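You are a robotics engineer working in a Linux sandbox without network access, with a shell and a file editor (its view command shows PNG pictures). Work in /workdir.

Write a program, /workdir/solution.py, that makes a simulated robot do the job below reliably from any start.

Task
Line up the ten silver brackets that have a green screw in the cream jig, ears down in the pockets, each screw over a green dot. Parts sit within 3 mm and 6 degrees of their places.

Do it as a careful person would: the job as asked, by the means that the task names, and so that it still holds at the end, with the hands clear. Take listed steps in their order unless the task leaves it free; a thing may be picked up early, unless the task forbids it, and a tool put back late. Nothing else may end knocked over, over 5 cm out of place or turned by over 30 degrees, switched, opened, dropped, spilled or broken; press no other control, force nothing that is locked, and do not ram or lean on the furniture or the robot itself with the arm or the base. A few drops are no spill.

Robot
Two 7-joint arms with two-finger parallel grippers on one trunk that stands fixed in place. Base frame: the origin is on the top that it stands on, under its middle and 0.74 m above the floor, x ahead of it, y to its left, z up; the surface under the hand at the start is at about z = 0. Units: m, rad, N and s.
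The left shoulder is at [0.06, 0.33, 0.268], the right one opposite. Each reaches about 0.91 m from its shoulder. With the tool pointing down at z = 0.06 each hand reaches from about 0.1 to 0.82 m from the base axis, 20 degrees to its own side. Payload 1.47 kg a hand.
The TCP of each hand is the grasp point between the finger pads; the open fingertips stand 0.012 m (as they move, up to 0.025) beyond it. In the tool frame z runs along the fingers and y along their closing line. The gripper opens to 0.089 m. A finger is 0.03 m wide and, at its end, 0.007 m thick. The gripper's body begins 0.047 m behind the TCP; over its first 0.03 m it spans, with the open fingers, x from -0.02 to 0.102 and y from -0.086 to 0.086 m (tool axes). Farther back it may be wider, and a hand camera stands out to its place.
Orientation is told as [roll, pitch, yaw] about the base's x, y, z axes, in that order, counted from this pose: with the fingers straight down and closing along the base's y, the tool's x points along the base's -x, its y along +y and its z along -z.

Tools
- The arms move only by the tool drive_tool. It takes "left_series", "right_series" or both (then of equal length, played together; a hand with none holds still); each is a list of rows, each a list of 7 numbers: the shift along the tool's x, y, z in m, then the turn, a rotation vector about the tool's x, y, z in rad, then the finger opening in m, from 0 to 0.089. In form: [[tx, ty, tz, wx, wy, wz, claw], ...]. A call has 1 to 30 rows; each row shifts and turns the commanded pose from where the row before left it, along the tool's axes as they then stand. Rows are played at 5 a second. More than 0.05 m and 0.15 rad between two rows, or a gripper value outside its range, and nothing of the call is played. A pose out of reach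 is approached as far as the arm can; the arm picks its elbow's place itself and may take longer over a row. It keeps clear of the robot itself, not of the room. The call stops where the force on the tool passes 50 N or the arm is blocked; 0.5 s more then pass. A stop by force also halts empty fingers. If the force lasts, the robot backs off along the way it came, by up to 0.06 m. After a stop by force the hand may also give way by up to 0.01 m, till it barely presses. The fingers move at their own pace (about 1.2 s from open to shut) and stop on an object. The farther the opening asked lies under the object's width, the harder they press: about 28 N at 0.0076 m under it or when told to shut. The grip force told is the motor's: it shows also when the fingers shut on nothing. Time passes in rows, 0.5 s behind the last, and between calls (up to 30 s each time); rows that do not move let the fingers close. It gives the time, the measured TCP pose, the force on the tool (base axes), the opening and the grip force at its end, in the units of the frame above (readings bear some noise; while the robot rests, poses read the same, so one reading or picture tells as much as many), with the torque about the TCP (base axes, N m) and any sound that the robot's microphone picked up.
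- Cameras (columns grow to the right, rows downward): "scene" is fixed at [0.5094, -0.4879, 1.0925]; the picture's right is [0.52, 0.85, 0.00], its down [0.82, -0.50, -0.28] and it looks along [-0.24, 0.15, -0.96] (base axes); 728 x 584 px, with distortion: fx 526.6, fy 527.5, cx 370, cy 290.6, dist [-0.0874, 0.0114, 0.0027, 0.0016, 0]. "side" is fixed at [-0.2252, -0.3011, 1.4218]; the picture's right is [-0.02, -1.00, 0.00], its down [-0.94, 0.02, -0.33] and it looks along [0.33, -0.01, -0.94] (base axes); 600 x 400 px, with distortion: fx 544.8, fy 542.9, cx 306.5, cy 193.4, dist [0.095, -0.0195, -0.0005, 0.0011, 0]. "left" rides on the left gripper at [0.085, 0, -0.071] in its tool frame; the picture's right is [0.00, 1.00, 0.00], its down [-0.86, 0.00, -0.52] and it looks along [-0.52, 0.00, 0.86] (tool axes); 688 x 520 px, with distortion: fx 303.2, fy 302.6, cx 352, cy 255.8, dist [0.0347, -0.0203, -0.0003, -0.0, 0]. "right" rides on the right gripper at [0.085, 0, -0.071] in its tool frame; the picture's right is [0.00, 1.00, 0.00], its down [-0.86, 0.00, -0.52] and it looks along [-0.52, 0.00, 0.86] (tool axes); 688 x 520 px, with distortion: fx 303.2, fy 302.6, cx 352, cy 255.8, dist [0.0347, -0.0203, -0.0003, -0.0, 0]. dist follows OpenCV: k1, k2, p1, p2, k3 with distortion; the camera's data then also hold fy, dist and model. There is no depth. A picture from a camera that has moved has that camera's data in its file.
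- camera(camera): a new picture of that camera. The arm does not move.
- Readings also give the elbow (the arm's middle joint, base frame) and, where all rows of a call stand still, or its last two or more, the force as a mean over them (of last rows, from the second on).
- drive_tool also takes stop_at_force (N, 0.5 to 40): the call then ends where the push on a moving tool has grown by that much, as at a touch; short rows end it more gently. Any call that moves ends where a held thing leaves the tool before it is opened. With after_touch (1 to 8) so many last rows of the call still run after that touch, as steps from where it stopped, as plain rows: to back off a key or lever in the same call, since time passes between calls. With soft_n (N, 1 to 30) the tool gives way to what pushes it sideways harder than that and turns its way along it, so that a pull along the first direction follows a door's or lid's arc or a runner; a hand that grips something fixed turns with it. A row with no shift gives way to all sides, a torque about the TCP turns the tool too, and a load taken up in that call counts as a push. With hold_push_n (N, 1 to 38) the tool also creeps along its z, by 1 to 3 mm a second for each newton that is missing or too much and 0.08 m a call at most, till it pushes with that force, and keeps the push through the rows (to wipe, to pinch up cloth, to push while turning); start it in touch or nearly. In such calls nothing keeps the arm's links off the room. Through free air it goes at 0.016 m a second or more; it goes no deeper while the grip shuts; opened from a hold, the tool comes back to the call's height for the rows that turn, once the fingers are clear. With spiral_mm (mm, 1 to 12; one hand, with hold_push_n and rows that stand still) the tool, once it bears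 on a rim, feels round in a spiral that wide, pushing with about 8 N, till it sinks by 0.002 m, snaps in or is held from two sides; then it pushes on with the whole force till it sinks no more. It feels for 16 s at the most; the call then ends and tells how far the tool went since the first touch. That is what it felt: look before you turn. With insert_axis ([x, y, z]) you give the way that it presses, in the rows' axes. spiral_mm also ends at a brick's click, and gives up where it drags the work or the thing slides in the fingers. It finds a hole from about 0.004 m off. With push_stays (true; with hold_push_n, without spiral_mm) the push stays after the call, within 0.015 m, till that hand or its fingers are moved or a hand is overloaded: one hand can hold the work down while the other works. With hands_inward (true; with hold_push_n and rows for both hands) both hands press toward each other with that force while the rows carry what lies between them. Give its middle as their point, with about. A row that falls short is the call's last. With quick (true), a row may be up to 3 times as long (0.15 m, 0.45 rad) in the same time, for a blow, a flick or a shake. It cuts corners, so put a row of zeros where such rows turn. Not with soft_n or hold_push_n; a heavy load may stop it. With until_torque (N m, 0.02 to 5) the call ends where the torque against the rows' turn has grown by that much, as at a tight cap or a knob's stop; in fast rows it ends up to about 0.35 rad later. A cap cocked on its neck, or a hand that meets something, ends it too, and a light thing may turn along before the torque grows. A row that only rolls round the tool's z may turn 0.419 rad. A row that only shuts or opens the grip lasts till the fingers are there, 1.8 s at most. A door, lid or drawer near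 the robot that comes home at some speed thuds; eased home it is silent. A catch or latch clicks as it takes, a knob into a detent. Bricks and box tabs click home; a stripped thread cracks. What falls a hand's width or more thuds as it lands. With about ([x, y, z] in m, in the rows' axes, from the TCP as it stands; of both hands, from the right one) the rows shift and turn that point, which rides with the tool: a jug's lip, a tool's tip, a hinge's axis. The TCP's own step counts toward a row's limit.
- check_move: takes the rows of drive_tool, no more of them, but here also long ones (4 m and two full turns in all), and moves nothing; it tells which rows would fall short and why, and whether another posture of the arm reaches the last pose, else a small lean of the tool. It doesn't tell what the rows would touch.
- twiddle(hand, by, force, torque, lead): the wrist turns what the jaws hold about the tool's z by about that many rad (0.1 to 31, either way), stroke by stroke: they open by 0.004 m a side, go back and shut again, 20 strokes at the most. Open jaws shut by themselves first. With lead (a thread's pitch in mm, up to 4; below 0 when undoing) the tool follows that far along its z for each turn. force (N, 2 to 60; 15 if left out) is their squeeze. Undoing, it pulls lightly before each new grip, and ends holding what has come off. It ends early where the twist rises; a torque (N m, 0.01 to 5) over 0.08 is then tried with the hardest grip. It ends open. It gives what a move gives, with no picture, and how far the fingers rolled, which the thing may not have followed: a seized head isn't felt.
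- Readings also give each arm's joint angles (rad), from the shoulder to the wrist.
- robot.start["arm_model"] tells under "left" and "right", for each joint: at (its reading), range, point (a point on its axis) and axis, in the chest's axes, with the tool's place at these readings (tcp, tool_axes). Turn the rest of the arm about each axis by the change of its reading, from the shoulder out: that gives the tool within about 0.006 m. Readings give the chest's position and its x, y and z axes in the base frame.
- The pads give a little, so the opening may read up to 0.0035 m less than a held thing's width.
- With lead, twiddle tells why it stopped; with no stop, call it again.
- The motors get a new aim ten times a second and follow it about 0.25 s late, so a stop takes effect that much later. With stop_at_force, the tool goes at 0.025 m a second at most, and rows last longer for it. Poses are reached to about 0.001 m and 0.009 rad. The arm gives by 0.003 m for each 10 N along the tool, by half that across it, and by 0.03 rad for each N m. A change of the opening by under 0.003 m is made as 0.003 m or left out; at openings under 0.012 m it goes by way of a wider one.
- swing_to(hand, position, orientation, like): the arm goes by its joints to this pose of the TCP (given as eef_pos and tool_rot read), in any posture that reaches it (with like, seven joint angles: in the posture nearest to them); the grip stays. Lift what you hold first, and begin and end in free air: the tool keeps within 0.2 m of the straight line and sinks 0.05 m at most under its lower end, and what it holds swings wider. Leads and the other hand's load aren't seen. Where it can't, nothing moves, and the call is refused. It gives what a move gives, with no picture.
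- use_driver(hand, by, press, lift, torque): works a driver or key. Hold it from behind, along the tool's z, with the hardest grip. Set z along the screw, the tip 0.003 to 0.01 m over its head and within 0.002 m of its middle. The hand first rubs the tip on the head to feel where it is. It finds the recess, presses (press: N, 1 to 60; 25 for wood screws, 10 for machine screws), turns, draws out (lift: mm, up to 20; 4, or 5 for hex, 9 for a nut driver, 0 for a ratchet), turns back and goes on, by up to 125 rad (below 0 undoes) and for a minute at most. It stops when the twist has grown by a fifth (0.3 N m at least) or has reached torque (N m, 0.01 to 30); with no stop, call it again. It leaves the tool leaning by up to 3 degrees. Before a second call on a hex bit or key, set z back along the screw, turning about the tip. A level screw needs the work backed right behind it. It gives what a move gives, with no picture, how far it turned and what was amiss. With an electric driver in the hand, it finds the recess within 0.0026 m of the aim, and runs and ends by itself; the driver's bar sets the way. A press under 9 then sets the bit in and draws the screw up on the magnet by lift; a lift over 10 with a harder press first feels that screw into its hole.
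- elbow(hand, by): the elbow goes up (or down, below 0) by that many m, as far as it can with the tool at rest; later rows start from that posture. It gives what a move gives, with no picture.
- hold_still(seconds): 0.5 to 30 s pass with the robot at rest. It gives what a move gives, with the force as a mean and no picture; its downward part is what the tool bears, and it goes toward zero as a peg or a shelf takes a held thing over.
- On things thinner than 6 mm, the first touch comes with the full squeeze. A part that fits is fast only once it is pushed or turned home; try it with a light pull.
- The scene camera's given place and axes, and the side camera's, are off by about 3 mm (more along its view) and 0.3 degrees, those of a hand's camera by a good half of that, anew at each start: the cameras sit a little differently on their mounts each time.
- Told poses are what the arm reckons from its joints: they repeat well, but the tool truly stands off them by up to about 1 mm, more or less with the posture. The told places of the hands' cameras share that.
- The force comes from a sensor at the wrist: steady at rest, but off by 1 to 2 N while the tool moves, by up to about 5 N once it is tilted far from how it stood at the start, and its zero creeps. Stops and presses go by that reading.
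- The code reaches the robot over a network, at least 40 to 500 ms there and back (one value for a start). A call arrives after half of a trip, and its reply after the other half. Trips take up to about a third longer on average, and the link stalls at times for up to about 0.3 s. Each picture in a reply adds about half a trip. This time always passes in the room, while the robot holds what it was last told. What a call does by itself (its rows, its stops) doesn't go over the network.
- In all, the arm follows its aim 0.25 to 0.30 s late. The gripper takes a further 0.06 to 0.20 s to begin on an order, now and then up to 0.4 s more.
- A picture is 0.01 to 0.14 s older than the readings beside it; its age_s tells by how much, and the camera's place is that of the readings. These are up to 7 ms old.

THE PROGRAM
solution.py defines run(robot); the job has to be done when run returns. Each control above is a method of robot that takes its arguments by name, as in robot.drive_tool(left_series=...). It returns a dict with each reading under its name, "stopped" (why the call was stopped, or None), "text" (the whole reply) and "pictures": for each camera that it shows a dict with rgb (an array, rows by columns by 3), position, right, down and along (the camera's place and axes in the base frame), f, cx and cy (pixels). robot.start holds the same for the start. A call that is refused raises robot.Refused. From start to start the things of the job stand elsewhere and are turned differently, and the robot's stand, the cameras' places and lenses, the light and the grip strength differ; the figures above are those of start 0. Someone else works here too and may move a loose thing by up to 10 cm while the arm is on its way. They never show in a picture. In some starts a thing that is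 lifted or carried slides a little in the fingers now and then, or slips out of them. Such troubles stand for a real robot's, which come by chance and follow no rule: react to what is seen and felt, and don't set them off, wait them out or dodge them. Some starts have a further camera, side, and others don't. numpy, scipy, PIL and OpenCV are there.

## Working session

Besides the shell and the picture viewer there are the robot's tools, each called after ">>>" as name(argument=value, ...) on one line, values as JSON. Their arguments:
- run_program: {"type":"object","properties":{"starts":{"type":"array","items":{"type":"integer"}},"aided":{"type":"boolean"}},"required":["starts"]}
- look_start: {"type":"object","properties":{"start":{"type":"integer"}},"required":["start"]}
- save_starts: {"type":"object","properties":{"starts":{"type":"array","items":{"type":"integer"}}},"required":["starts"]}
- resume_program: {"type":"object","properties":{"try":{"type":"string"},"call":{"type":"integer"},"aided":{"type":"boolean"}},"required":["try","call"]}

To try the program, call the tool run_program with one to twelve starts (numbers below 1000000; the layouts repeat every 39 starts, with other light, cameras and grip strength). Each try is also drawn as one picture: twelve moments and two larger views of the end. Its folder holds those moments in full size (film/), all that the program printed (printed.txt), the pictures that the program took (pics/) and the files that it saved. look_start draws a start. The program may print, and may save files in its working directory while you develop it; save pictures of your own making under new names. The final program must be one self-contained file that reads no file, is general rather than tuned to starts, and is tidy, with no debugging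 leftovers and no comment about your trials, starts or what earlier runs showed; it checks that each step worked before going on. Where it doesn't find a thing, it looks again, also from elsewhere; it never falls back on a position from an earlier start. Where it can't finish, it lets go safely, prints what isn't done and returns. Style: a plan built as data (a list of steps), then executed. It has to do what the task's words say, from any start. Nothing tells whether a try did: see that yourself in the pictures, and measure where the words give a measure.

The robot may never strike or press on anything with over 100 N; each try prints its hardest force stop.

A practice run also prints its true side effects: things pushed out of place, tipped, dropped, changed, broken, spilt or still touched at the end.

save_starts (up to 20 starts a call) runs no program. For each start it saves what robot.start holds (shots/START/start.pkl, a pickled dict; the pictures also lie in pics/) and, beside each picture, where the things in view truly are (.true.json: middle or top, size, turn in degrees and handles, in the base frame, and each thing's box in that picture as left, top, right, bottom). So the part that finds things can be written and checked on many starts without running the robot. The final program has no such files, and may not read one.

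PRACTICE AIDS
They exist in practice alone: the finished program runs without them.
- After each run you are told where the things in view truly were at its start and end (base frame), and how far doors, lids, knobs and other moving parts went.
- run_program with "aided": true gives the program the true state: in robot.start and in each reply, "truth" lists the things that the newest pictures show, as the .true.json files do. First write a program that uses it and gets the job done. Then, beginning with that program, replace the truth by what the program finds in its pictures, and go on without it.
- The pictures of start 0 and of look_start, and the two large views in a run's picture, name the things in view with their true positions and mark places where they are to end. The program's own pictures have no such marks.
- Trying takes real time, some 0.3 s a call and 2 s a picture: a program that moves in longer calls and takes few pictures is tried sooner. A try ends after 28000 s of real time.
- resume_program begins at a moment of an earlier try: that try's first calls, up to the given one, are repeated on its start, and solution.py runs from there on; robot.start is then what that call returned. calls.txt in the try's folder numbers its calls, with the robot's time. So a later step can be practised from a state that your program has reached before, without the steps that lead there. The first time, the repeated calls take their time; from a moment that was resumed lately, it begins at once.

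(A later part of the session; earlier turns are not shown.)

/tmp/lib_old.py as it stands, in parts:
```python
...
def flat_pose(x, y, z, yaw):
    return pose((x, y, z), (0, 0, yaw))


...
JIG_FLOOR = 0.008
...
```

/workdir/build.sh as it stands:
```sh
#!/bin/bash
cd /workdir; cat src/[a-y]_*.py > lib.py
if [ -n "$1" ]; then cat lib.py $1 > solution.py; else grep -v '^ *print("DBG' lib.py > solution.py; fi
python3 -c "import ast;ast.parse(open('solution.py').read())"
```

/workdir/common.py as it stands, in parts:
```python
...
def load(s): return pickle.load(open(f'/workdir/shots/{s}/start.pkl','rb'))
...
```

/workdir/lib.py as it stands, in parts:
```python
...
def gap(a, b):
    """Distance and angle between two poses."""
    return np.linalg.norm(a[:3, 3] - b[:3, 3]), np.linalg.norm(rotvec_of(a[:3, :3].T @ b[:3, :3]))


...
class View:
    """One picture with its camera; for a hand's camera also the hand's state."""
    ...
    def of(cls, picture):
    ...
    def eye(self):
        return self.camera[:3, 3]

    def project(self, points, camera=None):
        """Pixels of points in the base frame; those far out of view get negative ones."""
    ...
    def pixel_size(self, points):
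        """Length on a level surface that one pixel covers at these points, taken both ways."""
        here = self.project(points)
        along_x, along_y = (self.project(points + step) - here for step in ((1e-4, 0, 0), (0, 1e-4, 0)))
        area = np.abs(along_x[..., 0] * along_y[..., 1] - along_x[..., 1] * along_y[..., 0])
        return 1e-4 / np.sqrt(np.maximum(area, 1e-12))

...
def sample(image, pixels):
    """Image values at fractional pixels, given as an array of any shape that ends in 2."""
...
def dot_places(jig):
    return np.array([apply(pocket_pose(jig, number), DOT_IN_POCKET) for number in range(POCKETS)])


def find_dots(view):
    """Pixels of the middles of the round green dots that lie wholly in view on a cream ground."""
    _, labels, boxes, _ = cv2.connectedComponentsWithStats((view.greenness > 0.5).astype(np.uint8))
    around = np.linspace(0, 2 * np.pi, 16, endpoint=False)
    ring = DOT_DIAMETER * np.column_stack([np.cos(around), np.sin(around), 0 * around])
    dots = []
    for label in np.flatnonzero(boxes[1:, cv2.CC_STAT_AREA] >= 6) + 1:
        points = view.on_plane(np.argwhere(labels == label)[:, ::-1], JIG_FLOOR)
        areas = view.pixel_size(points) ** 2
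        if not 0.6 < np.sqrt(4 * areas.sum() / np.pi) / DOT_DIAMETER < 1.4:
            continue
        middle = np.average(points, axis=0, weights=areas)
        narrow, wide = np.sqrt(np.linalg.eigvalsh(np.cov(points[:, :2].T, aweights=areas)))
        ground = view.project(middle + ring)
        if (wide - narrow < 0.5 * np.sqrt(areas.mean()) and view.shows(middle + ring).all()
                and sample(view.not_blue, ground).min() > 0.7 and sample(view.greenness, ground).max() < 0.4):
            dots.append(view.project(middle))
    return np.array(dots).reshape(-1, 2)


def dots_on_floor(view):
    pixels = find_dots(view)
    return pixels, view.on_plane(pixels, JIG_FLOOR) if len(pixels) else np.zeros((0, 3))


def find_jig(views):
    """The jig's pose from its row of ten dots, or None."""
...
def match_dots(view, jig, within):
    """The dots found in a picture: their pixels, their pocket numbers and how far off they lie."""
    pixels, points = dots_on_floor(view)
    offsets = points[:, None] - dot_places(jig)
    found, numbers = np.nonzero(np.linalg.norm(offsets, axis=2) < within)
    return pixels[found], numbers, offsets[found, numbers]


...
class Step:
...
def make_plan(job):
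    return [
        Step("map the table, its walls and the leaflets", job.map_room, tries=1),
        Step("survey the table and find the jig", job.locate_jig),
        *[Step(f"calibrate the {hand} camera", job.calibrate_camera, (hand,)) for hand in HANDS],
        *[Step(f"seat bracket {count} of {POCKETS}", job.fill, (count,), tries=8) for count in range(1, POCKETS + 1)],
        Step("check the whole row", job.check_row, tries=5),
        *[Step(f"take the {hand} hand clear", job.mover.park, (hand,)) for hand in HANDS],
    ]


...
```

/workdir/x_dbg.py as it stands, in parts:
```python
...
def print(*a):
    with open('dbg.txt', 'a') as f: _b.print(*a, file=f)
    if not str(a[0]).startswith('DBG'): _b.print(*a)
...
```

>>> run_program(starts=[6001,7013,8027,9044,10058,21067,32081,43099,54110,65123,76138,87151])

```text
start 6001: the program ran to its end; ended at 437 s after 327 calls; force stops 0; side effects: none; picture: runs/021_start6001/film.png
truly, at the start (base frame, m): zinc bracket middle [0.176, 0.14, 0.01], turned -67.0 degrees; zinc bracket middle [0.273, 0.096, 0.01], turned 63.0 degrees; zinc bracket middle [0.526, 0.212, 0.01], turned 104.0 degrees; zinc bracket middle [0.459, 0.084, 0.01], turned -176.0 degrees; zinc bracket middle [0.442, -0.252, 0.01], turned 92.0 degrees; zinc bracket middle [0.159, -0.408, 0.01], turned 123.0 degrees; zinc bracket middle [0.469, -0.353, 0.01], turned -13.0 degrees; zinc bracket middle [0.324, -0.484, 0.01], turned -162.0 degrees; zinc bracket middle [0.153, -0.553, 0.01], turned 43.0 degrees; zinc bracket middle [0.546, -0.59, 0.01], turned -153.0 degrees; bare zinc bracket middle [0.455, -0.042, 0.01], turned 3.0 degrees; leaflet middle [0.639, -0.207, 0.133], turned -90.0 degrees; socket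 face middle [0.305, 0.243, 0.009], turned 5.0 degrees
truly, at the end (base frame, m): zinc bracket middle [0.299, -0.107, 0.018], turned 0.0 degrees; zinc bracket middle [0.301, -0.027, 0.018], turned 0.0 degrees; zinc bracket middle [0.3, -0.146, 0.018], turned 0.0 degrees; zinc bracket middle [0.3, -0.067, 0.018], turned 0.0 degrees; zinc bracket middle [0.3, -0.386, 0.018], turned 0.0 degrees; zinc bracket middle [0.299, -0.306, 0.018], turned 0.0 degrees; zinc bracket middle [0.3, -0.346, 0.018], turned 0.0 degrees; zinc bracket middle [0.3, -0.267, 0.018], turned 0.0 degrees; zinc bracket middle [0.299, -0.227, 0.018], turned 0.0 degrees; zinc bracket middle [0.299, -0.186, 0.018], turned 0.0 degrees; tinned contact middle [0.28, 0.333, 0.015], turned 0.0 degrees; tinned contact middle [0.28, 0.363, 0.015], turned 0.0 degrees; brass contact middle [0.28, 0.393, 0.015], turned 0.0 degrees
All ten brackets lie in their pockets.

start 7013: the program ran to its end; ended at 512 s after 358 calls; force stops 0; side effects: none; picture: runs/021_start7013/film.png
truly, at the start (base frame, m): zinc bracket middle [0.579, 0.424, 0.01], turned 24.0 degrees; zinc bracket middle [0.417, 0.426, 0.01], turned -29.0 degrees; zinc bracket middle [0.175, 0.255, 0.01], turned -59.0 degrees; zinc bracket middle [0.343, 0.318, 0.01], turned -92.0 degrees; zinc bracket middle [0.489, 0.011, 0.01], turned -74.0 degrees; zinc bracket middle [0.404, -0.101, 0.01], turned -110.0 degrees; zinc bracket middle [0.442, -0.36, 0.01], turned -18.0 degrees; zinc bracket middle [0.178, -0.421, 0.01], turned -13.0 degrees; zinc bracket middle [0.307, -0.465, 0.01], turned -75.0 degrees; zinc bracket middle [0.244, -0.333, 0.01], turned 16.0 degrees; bare zinc bracket middle [0.455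, -0.257, 0.01], turned 171.0 degrees; bare zinc bracket middle [0.455, 0.158, 0.01], turned 3.0 degrees; leaflet middle [0.645, -0.017, 0.133], turned -91.0 degrees; socket face middle [0.305, 0.443, 0.009], turned 5.0 degrees
truly, at the end (base frame, m): zinc bracket middle [0.3, 0.014, 0.018], turned 0.0 degrees; zinc bracket middle [0.299, 0.054, 0.018], turned 0.0 degrees; zinc bracket middle [0.3, 0.134, 0.018], turned 0.0 degrees; zinc bracket middle [0.301, 0.093, 0.018], turned 0.0 degrees; zinc bracket middle [0.301, 0.173, 0.018], turned 1.0 degrees; zinc bracket middle [0.3, -0.186, 0.018], turned 0.0 degrees; zinc bracket middle [0.3, -0.106, 0.018], turned 0.0 degrees; zinc bracket middle [0.3, -0.067, 0.018], turned 0.0 degrees; zinc bracket middle [0.3, -0.027, 0.018], turned 0.0 degrees; zinc bracket middle [0.3, -0.147, 0.018], turned 0.0 degrees
seat bracket 2 of 10: the bracket left the fingers on the way
All ten brackets lie in their pockets.

start 8027: the program ran to its end; ended at 478 s after 357 calls; force stops 0; side effects: none; picture: runs/021_start8027/film.png
truly, at the start (base frame, m): zinc bracket middle [0.579, 0.424, 0.01], turned 24.0 degrees; zinc bracket middle [0.417, 0.426, 0.01], turned -29.0 degrees; zinc bracket middle [0.175, 0.255, 0.01], turned -59.0 degrees; zinc bracket middle [0.342, 0.318, 0.01], turned -92.0 degrees; zinc bracket middle [0.489, 0.011, 0.01], turned -74.0 degrees; zinc bracket middle [0.404, -0.101, 0.01], turned -110.0 degrees; zinc bracket middle [0.442, -0.36, 0.01], turned -18.0 degrees; zinc bracket middle [0.178, -0.421, 0.01], turned -13.0 degrees; zinc bracket middle [0.307, -0.465, 0.01], turned -75.0 degrees; zinc bracket middle [0.244, -0.333, 0.01], turned 16.0 degrees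; bare zinc bracket middle [0.455, 0.158, 0.01], turned 3.0 degrees; leaflet middle [0.645, -0.017, 0.133], turned -91.0 degrees; bare zinc bracket middle [0.455, -0.257, 0.01], turned 171.0 degrees; socket face middle [0.305, 0.443, 0.009], turned 5.0 degrees
truly, at the end (base frame, m): zinc bracket middle [0.299, 0.013, 0.018], turned 0.0 degrees; zinc bracket middle [0.299, 0.053, 0.018], turned 1.0 degrees; zinc bracket middle [0.301, 0.134, 0.018], turned 0.0 degrees; zinc bracket middle [0.3, 0.093, 0.018], turned 0.0 degrees; zinc bracket middle [0.301, 0.173, 0.018], turned 0.0 degrees; zinc bracket middle [0.3, -0.186, 0.018], turned 0.0 degrees; zinc bracket middle [0.3, -0.107, 0.018], turned 0.0 degrees; zinc bracket middle [0.3, -0.067, 0.018], turned 0.0 degrees; zinc bracket middle [0.299, -0.027, 0.018], turned 0.0 degrees; zinc bracket middle [0.3, -0.146, 0.018], turned 0.0 degrees
seat bracket 1 of 10: the fingers ended -0.000 m short of the bracket and 0.057 m apart
seat bracket 1 of 10: the bracket is no longer where it was seen
All ten brackets lie in their pockets.

start 9044: the program ran to its end; ended at 564 s after 375 calls; force stops 0; side effects: none; picture: runs/021_start9044/film.png
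truly, at the start (base frame, m): zinc bracket middle [0.134, 0.166, 0.01], turned 29.0 degrees; zinc bracket middle [-0.009, 0.207, 0.01], turned 55.0 degrees; zinc bracket middle [0.578, 0.259, 0.01], turned 19.0 degrees; zinc bracket middle [0.364, 0.194, 0.01], turned 179.0 degrees; zinc bracket middle [0.305, 0.313, 0.01], turned 8.0 degrees; zinc bracket middle [0.387, -0.199, 0.01], turned -98.0 degrees; zinc bracket middle [0.398, -0.007, 0.01], turned -71.0 degrees; zinc bracket middle [0.293, -0.473, 0.01], turned -173.0 degrees; zinc bracket middle [0.273, -0.378, 0.01], turned -131.0 degrees; zinc bracket middle [0.084, -0.192, 0.01], turned 74.0 degrees; wall plate middle [0.38, 0.508, 0.021], turned -90.0 degrees; socket face middle [0.255, 0.393, 0.009], turned 5.0 degrees; leaflet middle [0.585, -0.078, 0.133], turned -88.0 degrees; bare zinc bracket middle [0.405, 0.108, 0.01], turned 3.0 degrees; tinned contact middle [0.23, 0.483, 0.015], turned 0.0 degrees; tinned contact middle [0.23, 0.513, 0.015], turned 0.0 degrees
truly, at the end (base frame, m): zinc bracket middle [0.249, 0.124, 0.018], turned 0.0 degrees; zinc bracket middle [0.25, 0.044, 0.018], turned 0.0 degrees; zinc bracket middle [0.249, -0.036, 0.018], turned 0.0 degrees; zinc bracket middle [0.25, 0.083, 0.018], turned 0.0 degrees; zinc bracket middle [0.25, 0.004, 0.018], turned 0.0 degrees; zinc bracket middle [0.251, -0.197, 0.018], turned 0.0 degrees; zinc bracket middle [0.25, -0.237, 0.018], turned 0.0 degrees; zinc bracket middle [0.25, -0.078, 0.018], turned 0.0 degrees; zinc bracket middle [0.25, -0.116, 0.018], turned 0.0 degrees; zinc bracket middle [0.25, -0.156, 0.018], turned 0.0 degrees; socket face middle [0.255, 0.393, 0.009], turned 5.0 degrees
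seat bracket 9 of 10: the bracket left the fingers on the way
All ten brackets lie in their pockets.

start 10058: the program ran to its end; ended at 534 s after 337 calls; force stops 0; side effects: none; picture: runs/021_start10058/film.png
truly, at the start (base frame, m): zinc bracket middle [0.134, 0.166, 0.01], turned 29.0 degrees; zinc bracket middle [-0.009, 0.207, 0.01], turned 55.0 degrees; zinc bracket middle [0.578, 0.259, 0.01], turned 19.0 degrees; zinc bracket middle [0.364, 0.194, 0.01], turned 179.0 degrees; zinc bracket middle [0.305, 0.313, 0.01], turned 8.0 degrees; zinc bracket middle [0.387, -0.199, 0.01], turned -98.0 degrees; zinc bracket middle [0.398, -0.007, 0.01], turned -71.0 degrees; zinc bracket middle [0.293, -0.473, 0.01], turned -173.0 degrees; zinc bracket middle [0.273, -0.378, 0.01], turned -131.0 degrees; zinc bracket middle [0.084, -0.192, 0.01], turned 74.0 degrees; bare zinc bracket middle [0.405, 0.108, 0.01], turned 3.0 degrees; socket face middle [0.255, 0.393, 0.009], turned 5.0 degrees; leaflet middle [0.585, -0.078, 0.133], turned -88.0 degrees; wall plate middle [0.38, 0.508, 0.021], turned -90.0 degrees; bare zinc bracket middle [0.405, -0.307, 0.01], turned 171.0 degrees; tinned contact middle [0.23, 0.483, 0.015], turned 0.0 degrees
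truly, at the end (base frame, m): zinc bracket middle [0.249, 0.124, 0.018], turned 0.0 degrees; zinc bracket middle [0.25, 0.044, 0.018], turned 0.0 degrees; zinc bracket middle [0.25, -0.036, 0.018], turned 0.0 degrees; zinc bracket middle [0.249, 0.083, 0.018], turned 0.0 degrees; zinc bracket middle [0.249, 0.003, 0.018], turned 0.0 degrees; zinc bracket middle [0.25, -0.198, 0.018], turned 0.0 degrees; zinc bracket middle [0.25, -0.237, 0.018], turned 0.0 degrees; zinc bracket middle [0.249, -0.077, 0.018], turned 0.0 degrees; zinc bracket middle [0.249, -0.118, 0.018], turned 0.0 degrees; zinc bracket middle [0.25, -0.157, 0.018], turned 0.0 degrees; socket face middle [0.255, 0.393, 0.009], turned 5.0 degrees
All ten brackets lie in their pockets.

start 21067: the program ran to its end; ended at 672 s after 430 calls; force stops 0; side effects: none; picture: runs/021_start21067/film.png
truly, at the start (base frame, m): zinc bracket middle [0.13, 0.003, 0.01], turned 43.0 degrees; zinc bracket middle [0.335, -0.22, 0.01], turned 177.0 degrees; zinc bracket middle [0.444, -0.001, 0.01], turned -93.0 degrees; zinc bracket middle [0.005, -0.143, 0.01], turned -155.0 degrees; zinc bracket middle [0.351, 0.02, 0.01], turned 38.0 degrees; zinc bracket middle [0.325, -0.408, 0.01], turned -170.0 degrees; zinc bracket middle [0.351, -0.469, 0.01], turned -1.0 degrees; zinc bracket middle [0.486, -0.611, 0.01], turned 180.0 degrees; zinc bracket middle [0.305, -0.732, 0.01], turned -22.0 degrees; zinc bracket middle [0.059, -0.679, 0.01], turned -122.0 degrees; leaflet middle [0.541, -0.318, 0.133], turned -92.0 degrees; bare zinc bracket middle [0.355, -0.142, 0.01], turned 3.0 degrees; bare zinc bracket middle [0.355, -0.557, 0.01], turned 171.0 degrees; wall plate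 middle [0.33, 0.258, 0.021], turned -90.0 degrees; socket face middle [0.205, 0.143, 0.009], turned 5.0 degrees
truly, at the end (base frame, m): zinc bracket middle [0.2, -0.127, 0.018], turned 0.0 degrees; zinc bracket middle [0.199, -0.487, 0.018], turned 0.0 degrees; zinc bracket middle [0.201, -0.327, 0.018], turned 0.0 degrees; zinc bracket middle [0.2, -0.367, 0.018], turned 1.0 degrees; zinc bracket middle [0.201, -0.167, 0.018], turned 0.0 degrees; zinc bracket middle [0.2, -0.447, 0.018], turned 0.0 degrees; zinc bracket middle [0.2, -0.407, 0.018], turned 0.0 degrees; zinc bracket middle [0.199, -0.246, 0.018], turned 0.0 degrees; zinc bracket middle [0.2, -0.206, 0.018], turned 0.0 degrees; zinc bracket middle [0.199, -0.286, 0.018], turned 0.0 degrees; brass contact middle [0.18, 0.323, 0.015], turned 0.0 degrees; brass contact middle [0.18, 0.293, 0.015], turned 0.0 degrees; tinned contact middle [0.18, 0.263, 0.015], turned 0.0 degrees; tinned contact middle [0.18, 0.233, 0.015], turned 0.0 degrees
seat bracket 4 of 10: the bracket left the fingers on the way
seat bracket 8 of 10: the bracket left the fingers
All ten brackets lie in their pockets.

start 32081: the program ran to its end; ended at 512 s after 339 calls; force stops 0; side effects: none; picture: runs/021_start32081/film.png
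truly, at the start (base frame, m): zinc bracket middle [0.093, 0.055, 0.01], turned -84.0 degrees; zinc bracket middle [0.419, 0.455, 0.01], turned 172.0 degrees; zinc bracket middle [0.488, 0.322, 0.01], turned -151.0 degrees; zinc bracket middle [0.468, 0.223, 0.01], turned -166.0 degrees; zinc bracket middle [0.205, 0.28, 0.01], turned 68.0 degrees; zinc bracket middle [0.142, -0.17, 0.01], turned 5.0 degrees; zinc bracket middle [0.425, -0.16, 0.01], turned 89.0 degrees; zinc bracket middle [0.517, -0.421, 0.01], turned -156.0 degrees; zinc bracket middle [0.167, -0.299, 0.01], turned 111.0 degrees; zinc bracket middle [0.303, -0.402, 0.01], turned -163.0 degrees; bare zinc bracket middle [0.455, 0.158, 0.01], turned 3.0 degrees; bare zinc bracket middle [0.455, -0.257, 0.01], turned 171.0 degrees; leaflet middle [0.64, 0.008, 0.133], turned -89.0 degrees; socket face middle [0.305, 0.443, 0.009], turned 5.0 degrees; wall plate middle [0.43, 0.558, 0.021], turned -90.0 degrees; tinned contact middle [0.28, 0.533, 0.015], turned 0.0 degrees
truly, at the end (base frame, m): zinc bracket middle [0.299, 0.173, 0.018], turned 0.0 degrees; zinc bracket middle [0.299, 0.013, 0.018], turned 0.0 degrees; zinc bracket middle [0.299, 0.054, 0.018], turned 0.0 degrees; zinc bracket middle [0.3, 0.132, 0.018], turned 0.0 degrees; zinc bracket middle [0.3, 0.093, 0.018], turned 0.0 degrees; zinc bracket middle [0.299, -0.147, 0.018], turned 0.0 degrees; zinc bracket middle [0.299, -0.186, 0.018], turned 0.0 degrees; zinc bracket middle [0.3, -0.026, 0.018], turned 0.0 degrees; zinc bracket middle [0.299, -0.107, 0.018], turned 0.0 degrees; zinc bracket middle [0.3, -0.067, 0.018], turned 0.0 degrees
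All ten brackets lie in their pockets.

start 43099: the program ran to its end; ended at 500 s after 352 calls; force stops 0; side effects: none; picture: runs/021_start43099/film.png
truly, at the start (base frame, m): zinc bracket middle [0.167, 0.151, 0.01], turned -180.0 degrees; zinc bracket middle [0.33, 0.22, 0.01], turned -70.0 degrees; zinc bracket middle [0.438, 0.243, 0.01], turned -161.0 degrees; zinc bracket middle [0.128, -0.068, 0.01], turned 101.0 degrees; zinc bracket middle [0.45, -0.122, 0.01], turned -106.0 degrees; zinc bracket middle [0.603, -0.453, 0.01], turned 129.0 degrees; zinc bracket middle [0.334, -0.434, 0.01], turned -47.0 degrees; zinc bracket middle [0.14, -0.441, 0.01], turned -108.0 degrees; zinc bracket middle [0.471, -0.447, 0.01], turned 176.0 degrees; zinc bracket middle [0.167, -0.235, 0.01], turned 170.0 degrees; bare zinc bracket middle [0.455, -0.357, 0.01], turned 171.0 degrees; bare zinc bracket middle [0.455, 0.058, 0.01], turned 3.0 degrees; leaflet middle [0.639, -0.107, 0.133], turned -90.0 degrees; socket face middle [0.305, 0.343, 0.009], turned 5.0 degrees
truly, at the end (base frame, m): zinc bracket middle [0.299, 0.073, 0.018], turned 0.0 degrees; zinc bracket middle [0.299, 0.033, 0.018], turned 0.0 degrees; zinc bracket middle [0.3, -0.007, 0.018], turned 0.0 degrees; zinc bracket middle [0.3, -0.247, 0.018], turned 0.0 degrees; zinc bracket middle [0.299, -0.286, 0.018], turned 0.0 degrees; zinc bracket middle [0.3, -0.047, 0.018], turned 0.0 degrees; zinc bracket middle [0.3, -0.166, 0.018], turned 0.0 degrees; zinc bracket middle [0.3, -0.126, 0.018], turned 0.0 degrees; zinc bracket middle [0.301, -0.087, 0.018], turned 0.0 degrees; zinc bracket middle [0.3, -0.207, 0.018], turned 0.0 degrees; socket face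 middle [0.305, 0.343, 0.009], turned 5.0 degrees
survey the table and find the jig: the row of green dots was not found
All ten brackets lie in their pockets.

start 54110: the program ran to its end; ended at 532 s after 361 calls; force stops 0; side effects: none; picture: runs/021_start54110/film.png
truly, at the start (base frame, m): zinc bracket middle [0.591, -0.037, 0.01], turned 105.0 degrees; zinc bracket middle [0.161, -0.15, 0.01], turned 99.0 degrees; zinc bracket middle [0.253, -0.053, 0.01], turned -85.0 degrees; zinc bracket middle [0.402, -0.114, 0.01], turned -152.0 degrees; zinc bracket middle [0.451, -0.327, 0.01], turned 16.0 degrees; zinc bracket middle [0.14, -0.488, 0.01], turned 136.0 degrees; zinc bracket middle [0.302, -0.657, 0.01], turned -170.0 degrees; zinc bracket middle [0.443, -0.429, 0.01], turned -127.0 degrees; zinc bracket middle [0.126, -0.639, 0.01], turned 68.0 degrees; zinc bracket middle [0.444, -0.775, 0.01], turned -116.0 degrees; socket face middle [0.305, 0.043, 0.009], turned 5.0 degrees; bare zinc bracket middle [0.455, -0.242, 0.01], turned 3.0 degrees; wall plate middle [0.43, 0.158, 0.021], turned -90.0 degrees; tinned contact middle [0.28, 0.133, 0.015], turned 0.0 degrees; tinned contact middle [0.28, 0.163, 0.015], turned 0.0 degrees; brass contact middle [0.28, 0.193, 0.015], turned 0.0 degrees
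truly, at the end (base frame, m): zinc bracket middle [0.3, -0.226, 0.018], turned 0.0 degrees; zinc bracket middle [0.3, -0.386, 0.018], turned 0.0 degrees; zinc bracket middle [0.299, -0.307, 0.018], turned 0.0 degrees; zinc bracket middle [0.301, -0.347, 0.018], turned 0.0 degrees; zinc bracket middle [0.3, -0.546, 0.018], turned 0.0 degrees; zinc bracket middle [0.3, -0.507, 0.018], turned 0.0 degrees; zinc bracket middle [0.3, -0.467, 0.018], turned 0.0 degrees; zinc bracket middle [0.299, -0.586, 0.018], turned 0.0 degrees; zinc bracket middle [0.3, -0.427, 0.018], turned 0.0 degrees; zinc bracket middle [0.3, -0.266, 0.018], turned 0.0 degrees
seat bracket 1 of 10: the bracket left the fingers on the way
seat bracket 10 of 10: the bracket does not show in its pocket
All ten brackets lie in their pockets.

start 65123: the program ran to its end; ended at 508 s after 342 calls; force stops 0; side effects: none; picture: runs/021_start65123/film.png
truly, at the start (base frame, m): zinc bracket middle [0.579, 0.424, 0.01], turned 24.0 degrees; zinc bracket middle [0.417, 0.426, 0.01], turned -29.0 degrees; zinc bracket middle [0.175, 0.255, 0.01], turned -59.0 degrees; zinc bracket middle [0.342, 0.318, 0.01], turned -92.0 degrees; zinc bracket middle [0.489, 0.011, 0.01], turned -74.0 degrees; zinc bracket middle [0.404, -0.101, 0.01], turned -110.0 degrees; zinc bracket middle [0.442, -0.36, 0.01], turned -18.0 degrees; zinc bracket middle [0.178, -0.421, 0.01], turned -13.0 degrees; zinc bracket middle [0.307, -0.465, 0.01], turned -75.0 degrees; zinc bracket middle [0.244, -0.333, 0.01], turned 16.0 degrees; bare zinc bracket middle [0.455, 0.158, 0.01], turned 3.0 degrees; leaflet middle [0.645, -0.017, 0.133], turned -91.0 degrees; bare zinc bracket middle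 [0.455, -0.257, 0.01], turned 171.0 degrees; socket face middle [0.305, 0.443, 0.009], turned 5.0 degrees
truly, at the end (base frame, m): zinc bracket middle [0.299, 0.014, 0.018], turned 0.0 degrees; zinc bracket middle [0.299, 0.054, 0.018], turned 0.0 degrees; zinc bracket middle [0.299, 0.134, 0.018], turned 0.0 degrees; zinc bracket middle [0.299, 0.093, 0.018], turned 0.0 degrees; zinc bracket middle [0.3, 0.173, 0.018], turned 0.0 degrees; zinc bracket middle [0.299, -0.186, 0.018], turned 0.0 degrees; zinc bracket middle [0.299, -0.107, 0.018], turned 0.0 degrees; zinc bracket middle [0.3, -0.067, 0.018], turned 0.0 degrees; zinc bracket middle [0.299, -0.026, 0.018], turned 0.0 degrees; zinc bracket middle [0.3, -0.146, 0.018], turned 0.0 degrees
All ten brackets lie in their pockets.

start 76138: the program ran to its end; ended at 590 s after 333 calls; force stops 0; side effects: none; picture: runs/021_start76138/film.png
truly, at the start (base frame, m): zinc bracket middle [0.042, 0.226, 0.01], turned -180.0 degrees; zinc bracket middle [0.346, 0.306, 0.01], turned -99.0 degrees; zinc bracket middle [0.474, 0.234, 0.01], turned -157.0 degrees; zinc bracket middle [0.102, 0.117, 0.01], turned 75.0 degrees; zinc bracket middle [0.398, -0.013, 0.01], turned -85.0 degrees; zinc bracket middle [0.398, -0.167, 0.01], turned 64.0 degrees; zinc bracket middle [0.193, -0.369, 0.01], turned -15.0 degrees; zinc bracket middle [0.42, -0.401, 0.01], turned 160.0 degrees; zinc bracket middle [0.093, -0.17, 0.01], turned 30.0 degrees; zinc bracket middle [0.324, -0.533, 0.01], turned 25.0 degrees; bare zinc bracket middle [0.405, -0.307, 0.01], turned 171.0 degrees; bare zinc bracket middle [0.405, 0.108, 0.01], turned 3.0 degrees; leaflet middle [0.591, -0.048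, 0.133], turned -89.0 degrees; socket face middle [0.255, 0.393, 0.009], turned 5.0 degrees
truly, at the end (base frame, m): zinc bracket middle [0.249, 0.043, 0.018], turned 0.0 degrees; zinc bracket middle [0.25, 0.004, 0.018], turned 0.0 degrees; zinc bracket middle [0.249, 0.083, 0.018], turned 0.0 degrees; zinc bracket middle [0.25, 0.124, 0.018], turned 0.0 degrees; zinc bracket middle [0.25, -0.237, 0.018], turned 0.0 degrees; zinc bracket middle [0.25, -0.196, 0.018], turned 0.0 degrees; zinc bracket middle [0.25, -0.116, 0.018], turned 0.0 degrees; zinc bracket middle [0.25, -0.077, 0.018], turned 0.0 degrees; zinc bracket middle [0.25, -0.157, 0.018], turned 0.0 degrees; zinc bracket middle [0.249, -0.037, 0.018], turned 0.0 degrees; socket face middle [0.255, 0.393, 0.009], turned 5.0 degrees
All ten brackets lie in their pockets.

start 87151: the program ran to its end; ended at 427 s after 309 calls; force stops 0; side effects: none; picture: runs/021_start87151/film.png
truly, at the start (base frame, m): zinc bracket middle [0.41, 0.405, 0.01], turned 169.0 degrees; zinc bracket middle [0.151, -0.001, 0.01], turned -134.0 degrees; zinc bracket middle [0.59, 0.337, 0.01], turned 69.0 degrees; zinc bracket middle [0.369, 0.283, 0.01], turned 47.0 degrees; zinc bracket middle [0.454, 0.094, 0.01], turned -178.0 degrees; zinc bracket middle [0.447, -0.074, 0.01], turned 134.0 degrees; zinc bracket middle [0.45, -0.174, 0.01], turned -8.0 degrees; zinc bracket middle [0.428, -0.394, 0.01], turned 77.0 degrees; zinc bracket middle [0.232, -0.33, 0.01], turned 147.0 degrees; bare zinc bracket middle [0.455, 0.158, 0.01], turned 3.0 degrees; leaflet middle [0.639, -0.013, 0.133], turned -92.0 degrees; bare zinc bracket middle [0.455, -0.257, 0.01], turned 171.0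 degrees; socket face middle [0.305, 0.443, 0.009], turned 5.0 degrees; wall plate middle [0.43, 0.558, 0.021], turned -90.0 degrees; tinned contact middle [0.28, 0.533, 0.015], turned 0.0 degrees; tinned contact middle [0.28, 0.563, 0.015], turned 0.0 degrees
truly, at the end (base frame, m): zinc bracket middle [0.299, 0.094, 0.018], turned 0.0 degrees; zinc bracket middle [0.3, -0.187, 0.018], turned 0.0 degrees; zinc bracket middle [0.3, 0.054, 0.018], turned 0.0 degrees; zinc bracket middle [0.3, 0.133, 0.018], turned 0.0 degrees; zinc bracket middle [0.3, 0.173, 0.018], turned 0.0 degrees; zinc bracket middle [0.299, -0.146, 0.018], turned 0.0 degrees; zinc bracket middle [0.3, -0.067, 0.018], turned 0.0 degrees; zinc bracket middle [0.3, -0.107, 0.018], turned 1.0 degrees; zinc bracket middle [0.3, 0.014, 0.018], turned 0.0 degrees; zinc bracket middle [0.3, -0.027, 0.018], turned 0.0 degrees
seat bracket 9 of 10: the bracket is no longer where it was seen
All ten brackets lie in their pockets.
```

```bash
cd /workdir
cat > x_j.py <<'E'
from lib import *
import glob,json,sys
fs=[f for f in sorted(glob.glob('runs/021_start43099/pics/*.png'),key=lambda f:int(f.split('/')[-1].split('_')[0])) if '/000_' not in f][:10]
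ims=[]
for f in fs:
    d=json.load(open(f[:-4]+'.json')); d['rgb']=cv2.imread(f)[...,::-1]
    if f==fs[0]: print({k:v for k,v in d.items() if k!='rgb'})
    v=View.of(d); v.covered=np.zeros(v.rgb.shape[:2],np.float32)
    px,pts=dots_on_floor(v); print(f.split('/')[-1],v.eye.round(2),len(px),pts[:,1].round(2).tolist())
    ims.append(v.rgb.astype(np.uint8))
cv2.imwrite('t.png',np.hstack([ims[2],ims[3]])[...,::-1])
E
python3 x_j.py
```

```text
{'position': [0.2949, 0.3144, 0.4109], 'right': [-1.0, -0.0002, 0.0006], 'down': [0.0003, 0.8566, 0.5159], 'along': [-0.0006, 0.5159, -0.8566], 'f': 303.2, 'cx': 352.0, 'cy': 255.8, 'fy': 302.6, 'dist': [0.0347, -0.0203, -0.0003, -0.0, 0], 'model': 'radial', 'age_s': 0.094}
008_left.png [0.29 0.31 0.41] 2 [0.64, 0.69]
012_left.png [0.3  0.09 0.41] 1 [0.08]
017_left.png [0.3  0.24 0.41] 2 [0.09, 0.05]
023_right.png [ 0.29 -0.35  0.41] 2 [-0.27, -0.15]
027_right.png [ 0.29 -0.57  0.41] 0 []
032_left.png [0.34 0.26 0.41] 2 [0.64, 0.69]
036_left.png [0.34 0.04 0.41] 3 [0.0, 0.04, 0.08]
041_left.png [0.34 0.19 0.41] 5 [0.09, 0.05, 0.01, -0.03, -0.07]
047_right.png [ 0.34 -0.4   0.41] 0 []
052_right.png [ 0.34 -0.25  0.41] 2 [-0.23, -0.27]
```

View /workdir/t.png

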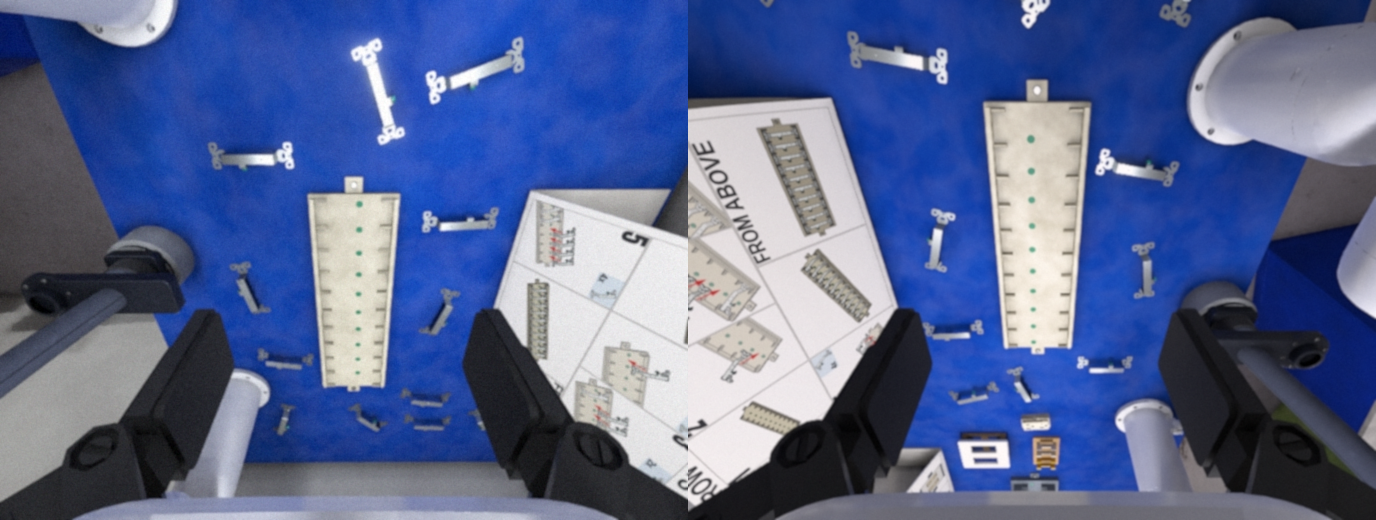

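View /workdir/runs/021_start21067/film.png

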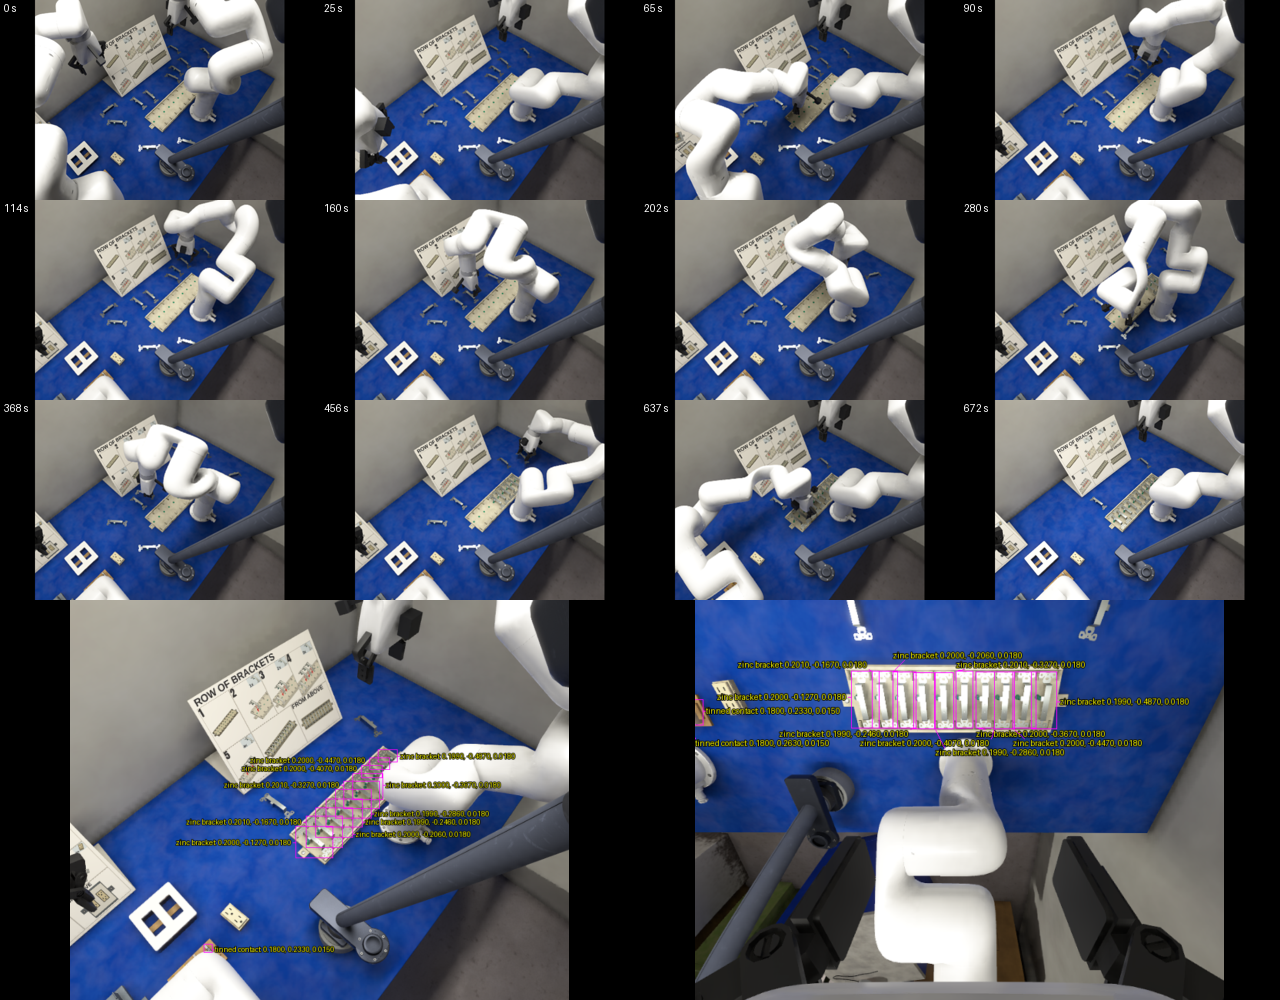

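```bash
cd /workdir && cat > x_j2.py <<'E'
from lib import *
import glob,json,sys,pickle,re
def pics(d): return [f for f in sorted(glob.glob(f'{d}/pics/*.png'),key=lambda f:int(f.split('/')[-1].split('_')[0])) if '/000_' not in f]
def load(f):
    d=json.load(open(f[:-4]+'.json')); d['rgb']=cv2.imread(f)[...,::-1]
    v=View.of(d); v.covered=np.zeros(v.rgb.shape[:2],np.float32); return v
def raw(v):
    r,g,b=np.moveaxis(v.smooth,2,0); return (g-0.65*r-0.35*b)/(r+g+b+30)/0.15
if __name__=='__main__':
  rows=[]
  for d in sorted(glob.glob('runs/01[589]_*')+glob.glob('runs/02[01]_*')):
    vs=[load(f) for f in pics(d)[:15]]
    far=[v for v in vs if v.eye[2]>0.38][:6]; near=[v for v in vs if v.eye[2]<0.2][:8]
    jig=find_jig(vs)
    D=dot_places(jig); out=[]
    for group in (far,near):
        pk=[];bg=[]
        for v in group:
            px=v.project(D); ok=(px>10).all(1)&(px<(678,500)).all(1)&(v.pixel_size(D)<0.002)&(np.abs(px[:,0]-344)<100+600*(px[:,1]<290))
            R=raw(v); M=ndimage.maximum_filter(R,11)
            pk+=list(sample(M,px[ok])); bg+=list(sample(R,v.project(D[ok]+(-0.02,0,0))))
        out+=[np.median(pk),np.median(bg)]
    n=len({int(k) for v in far for k in match_dots(v,jig,0.012)[1]})
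    rows.append((out[0],d[5:],np.round(out,2).tolist(),n,[len(find_dots(v)) for v in near]))
  for r in sorted(rows)[:9]+sorted(rows)[-3:]: print(*r[1:])
  print('bg range',np.percentile([r[2][1] for r in rows],[0,50,100]),'pockets found',sorted(r[3] for r in rows))
E
python3 x_j2.py
```

```text
021_start43099 [0.75, 0.0, 1.309999942779541, 0.019999999552965164] 4 [6, 10, 8, 5, 8]
018_start111 [0.75, 0.009999999776482582, 1.2699999809265137, -0.0] 10 [8, 10, 6, 5, 8, 5, 6, 10]
018_start114 [0.7699999809265137, 0.009999999776482582, 1.350000023841858, -0.05000000074505806] 9 [6, 10, 6, 5, 8, 5, 6, 10]
015_start22 [0.8299999833106995, 0.05000000074505806, 1.2300000190734863, 0.05000000074505806] 10 [6, 10, 8, 5, 8, 5, 6, 10]
021_start65123 [0.8299999833106995, -0.029999999329447746, 1.2200000286102295, -0.0] 9 [6, 10, 6, 5, 6, 5, 6, 10]
021_start6001 [0.8500000238418579, 0.029999999329447746, 1.3300000429153442, 0.029999999329447746] 10 [6, 10, 6, 5, 8, 5, 6, 10]
018_start112 [0.8500000238418579, 0.0, 1.2300000190734863, 0.0] 10 [6, 10, 6, 5, 8, 5, 6, 10]
019_start219 [0.8500000238418579, 0.019999999552965164, 1.3300000429153442, 0.029999999329447746] 10 [6, 10, 6, 5, 6, 5, 6, 10]
018_start113 [0.8600000143051147, 0.009999999776482582, 1.0399999618530273, 0.009999999776482582] 10 [6, 10, 6, 5, 8, 5, 6, 10]
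021_start87151 [1.0499999523162842, 0.05999999865889549, 1.3200000524520874, 0.05000000074505806] 10 [6, 10, 6, 5, 6, 5, 6, 10]
020_start5555 [1.0700000524520874, 0.10999999940395355, 1.409999966621399, 0.11999999731779099] 10 [6, 10, 6, 5, 8, 5, 8, 10]
019_start196 [1.1100000143051147, 0.03999999910593033, 1.2999999523162842, 0.009999999776482582] 10 [6, 10, 6, 5, 6, 5, 6, 10]
bg range [-0.03  0.04  0.12] pockets found [4, 9, 9, 10, 10, 10, 10, 10, 10, 10, 10, 10, 10, 10, 10, 10, 10, 10, 10, 10, 10, 10, 10, 10, 10, 10, 10, 10, 10, 10, 10, 10, 10, 10, 10, 10, 10, 10, 10, 10, 10, 10, 10, 10, 10, 10, 10, 10, 10, 10, 10, 10, 10, 10, 10, 10]
```

```bash
cd /workdir && cp lib.py lib_old.py && python3 - <<'E'
p='src/h_jig.py'; s=open(p).read()
s=s.replace('''    _, labels, boxes, _ = cv2.connectedComponentsWithStats((view.greenness > 0.5).astype(np.uint8))
''','''    half_peak = np.maximum(ndimage.maximum_filter(view.greenness, 9) / 2, 0.25)  # far or brightly lit dots are pale
    _, labels, boxes, _ = cv2.connectedComponentsWithStats((view.greenness > half_peak).astype(np.uint8))
''')
open(p,'w').write(s)
p='src/x_plan.py'; s=open(p).read()
s=s.replace('Step("survey the table and find the jig", job.locate_jig),','Step("survey the table and find the jig", job.locate_jig, tries=5),')
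open(p,'w').write(s)
E
cat src/[a-y]_*.py > lib.py; cat > x_j3.py <<'E'
from x_j2 import *
import lib_old as O, time
from dataclasses import replace
res={k:[] for k in ('old','new','old.7','new.7')}; errs=[]; cnt=[0,0]; shifts=[]; extra=[]; t=0
for d in sorted(glob.glob('runs/01[589]_*')+glob.glob('runs/02[01]_*')):
    allv=[load(f) for f in pics(d)[:26]]; vs=allv[:15]
    far=[]
    for v in vs:
        if v.eye[2]<0.38: break
        far.append(v)
    far=far[:5] if '43099' in d else far
    jig=O.find_jig(vs)
    for tag,k in (('',1),('.7',0.7)):
        F=[]
        for v in far:
            c=replace(v); c.greenness=np.clip(raw(v)*k,0,1).astype(np.float32); F.append(c)
        for name,M in (('old',O),('new',sys.modules['lib'])):
            j=M.find_jig(F); ok=j is not None and gap(j,jig)[0]<0.006 and gap(j,jig)[1]<0.03
            res[name+tag].append(len({int(q) for v in F for q in M.match_dots(v,jig,0.012)[1]}) if ok else (-1 if j is None else -9))
    for v in allv:
        if v.eye[2]>0.3: continue
        a,na,_=O.match_dots(v,jig,0.008); t0=time.process_time(); b,nb,off=match_dots(v,jig,0.008); t=max(t,time.process_time()-t0)
        cnt[0]+=len(a); cnt[1]+=len(b)
        for p,n,o in zip(b,nb,off):
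            if n in na: shifts.append(np.linalg.norm(p-a[list(na).index(n)]))
            else: extra.append(np.linalg.norm(o-np.median(off,axis=0)))
for k,r in res.items(): print(k,sorted(r)[:14],len(r))
print('near dots old/new',cnt,'shift px',np.percentile(shifts,[50,99,100]).round(2),'extra',len(extra),(1000*np.sort(extra)[-5:]).round(1),'t',round(t,2))
E
python3 x_j3.py
```

```text
old [-9, -9, -1, 9, 9, 10, 10, 10, 10, 10, 10, 10, 10, 10] 56
new [-9, -9, -9, 10, 10, 10, 10, 10, 10, 10, 10, 10, 10, 10] 56
old.7 [-1, -1, -1, -1, -1, -1, -1, -1, -1, -1, -1, -1, -1, -1] 56
new.7 [-9, -9, -9, 10, 10, 10, 10, 10, 10, 10, 10, 10, 10, 10] 56
near dots old/new [5160, 5218] shift px [0.   0.26 0.52] extra 61 [2.5 2.6 3.  3.1 3.3] t 0.04
```

```bash
cd /workdir && cat > x_j4.py <<'E'
from x_j2 import *
import lib_old as O
crops=[]; allerr=[]
for d in sorted(glob.glob('runs/01[589]_*')+glob.glob('runs/02[01]_*')):
    allv=[load(f) for f in pics(d)[:40]]; vs=allv[:15]
    far=[]
    for v in vs:
        if v.eye[2]<0.38: break
        far.append(v)
    far=far[:5] if '43099' in d else far
    jig=O.find_jig(vs); j=find_jig(far)
    true=flat_pose(round(jig[0,3]/0.05)*0.05,round((jig[1,3]+0.007)/0.05)*0.05-0.0067,JIG_FLOOR,0)
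    allerr.append(gap(j,true))
    if not (gap(j,jig)[0]<0.006 and gap(j,jig)[1]<0.03): print(d,'vs ref',np.round(gap(j,jig),4),'vs true',np.round(gap(j,true),4))
    for i,v in enumerate(allv):
        if v.eye[2]>0.3: continue
        a,na,_=O.match_dots(v,jig,0.008); b,nb,off=match_dots(v,jig,0.008)
        for p,n,o in zip(b,nb,off):
            if n not in na:
                e=np.linalg.norm(o-np.median(off,axis=0))
                c=cv2.getRectSubPix(v.rgb.astype(np.uint8),(31,31),tuple(map(float,p)))
                crops.append((e,round(float(v.pixel_size(dot_places(jig)[n]))*1000,1),i,cv2.resize(c,(93,93),interpolation=cv2.INTER_CUBIC)))
print('worst vs true',np.max(allerr,axis=0).round(4))
crops.sort(key=lambda c:-c[0]); print(len(crops),[(round(c[0]*1000,1),c[1],c[2]) for c in crops[:12]])
crops=crops[:36]
cv2.imwrite('t.png',np.vstack([np.hstack([c[3] for c in crops[k:k+12]]) for k in (0,12,24)])[...,::-1])
E
python3 x_j4.py | sed 's/np.float64//g'
```

```text
runs/018_start113 vs ref [0.0071 0.0003] vs true [0.0022 0.0023]
runs/019_start222 vs ref [0.0074 0.0049] vs true [0.0032 0.0041]
runs/021_start76138 vs ref [0.0087 0.0021] vs true [0.0066 0.0027]
worst vs true [0.0066 0.0085]
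95 [((3.8), 1.3, 30), ((3.5), 1.5, 28), ((3.3), 2.4, 20), ((3.1), 1.7, 25), ((3.0), 2.2, 21), ((2.8), 1.4, 28), ((2.6), 1.4, 20), ((2.5), 1.4, 21), ((2.5), 1.9, 20), ((2.5), 0.6, 27), ((2.5), 1.7, 29), ((2.5), 1.4, 28)]
```

View /workdir/t.png

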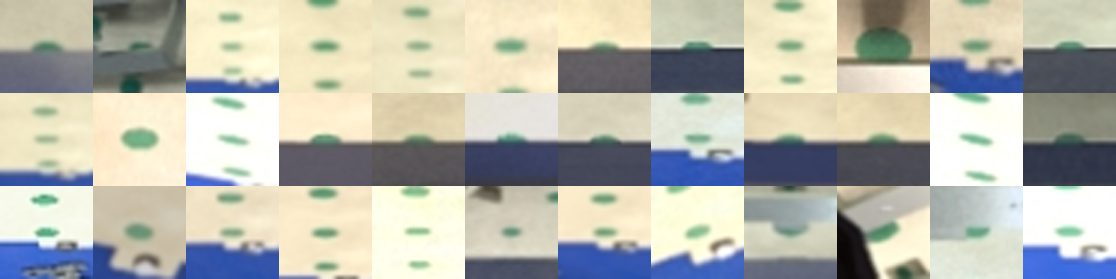

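```bash
cd /workdir && ./build.sh && rm -f lib_old.py && cp -r src /tmp/src_022 && diff /tmp/solution_final.py solution.py; cp solution.py /tmp/solution_final2.py; echo "DBG: $(grep -c DBG solution.py)"; awk 'length>120' solution.py | wc -l
python3 -c "print([(s,s%39) for s in (390006,429003,468011,507016,546020,585024,624027,663030,702033,741036,780001,819014)])"
```

```text
755c755,756
<     _, labels, boxes, _ = cv2.connectedComponentsWithStats((view.greenness > 0.5).astype(np.uint8))
---
>     half_peak = np.maximum(ndimage.maximum_filter(view.greenness, 9) / 2, 0.25)  # far or brightly lit dots are pale
>     _, labels, boxes, _ = cv2.connectedComponentsWithStats((view.greenness > half_peak).astype(np.uint8))
1812c1813
<         Step("survey the table and find the jig", job.locate_jig),
---
>         Step("survey the table and find the jig", job.locate_jig, tries=5),
DBG: 0
0
[(390006, 6), (429003, 3), (468011, 11), (507016, 16), (546020, 20), (585024, 24), (624027, 27), (663030, 30), (702033, 33), (741036, 36), (780001, 1), (819014, 14)]
```

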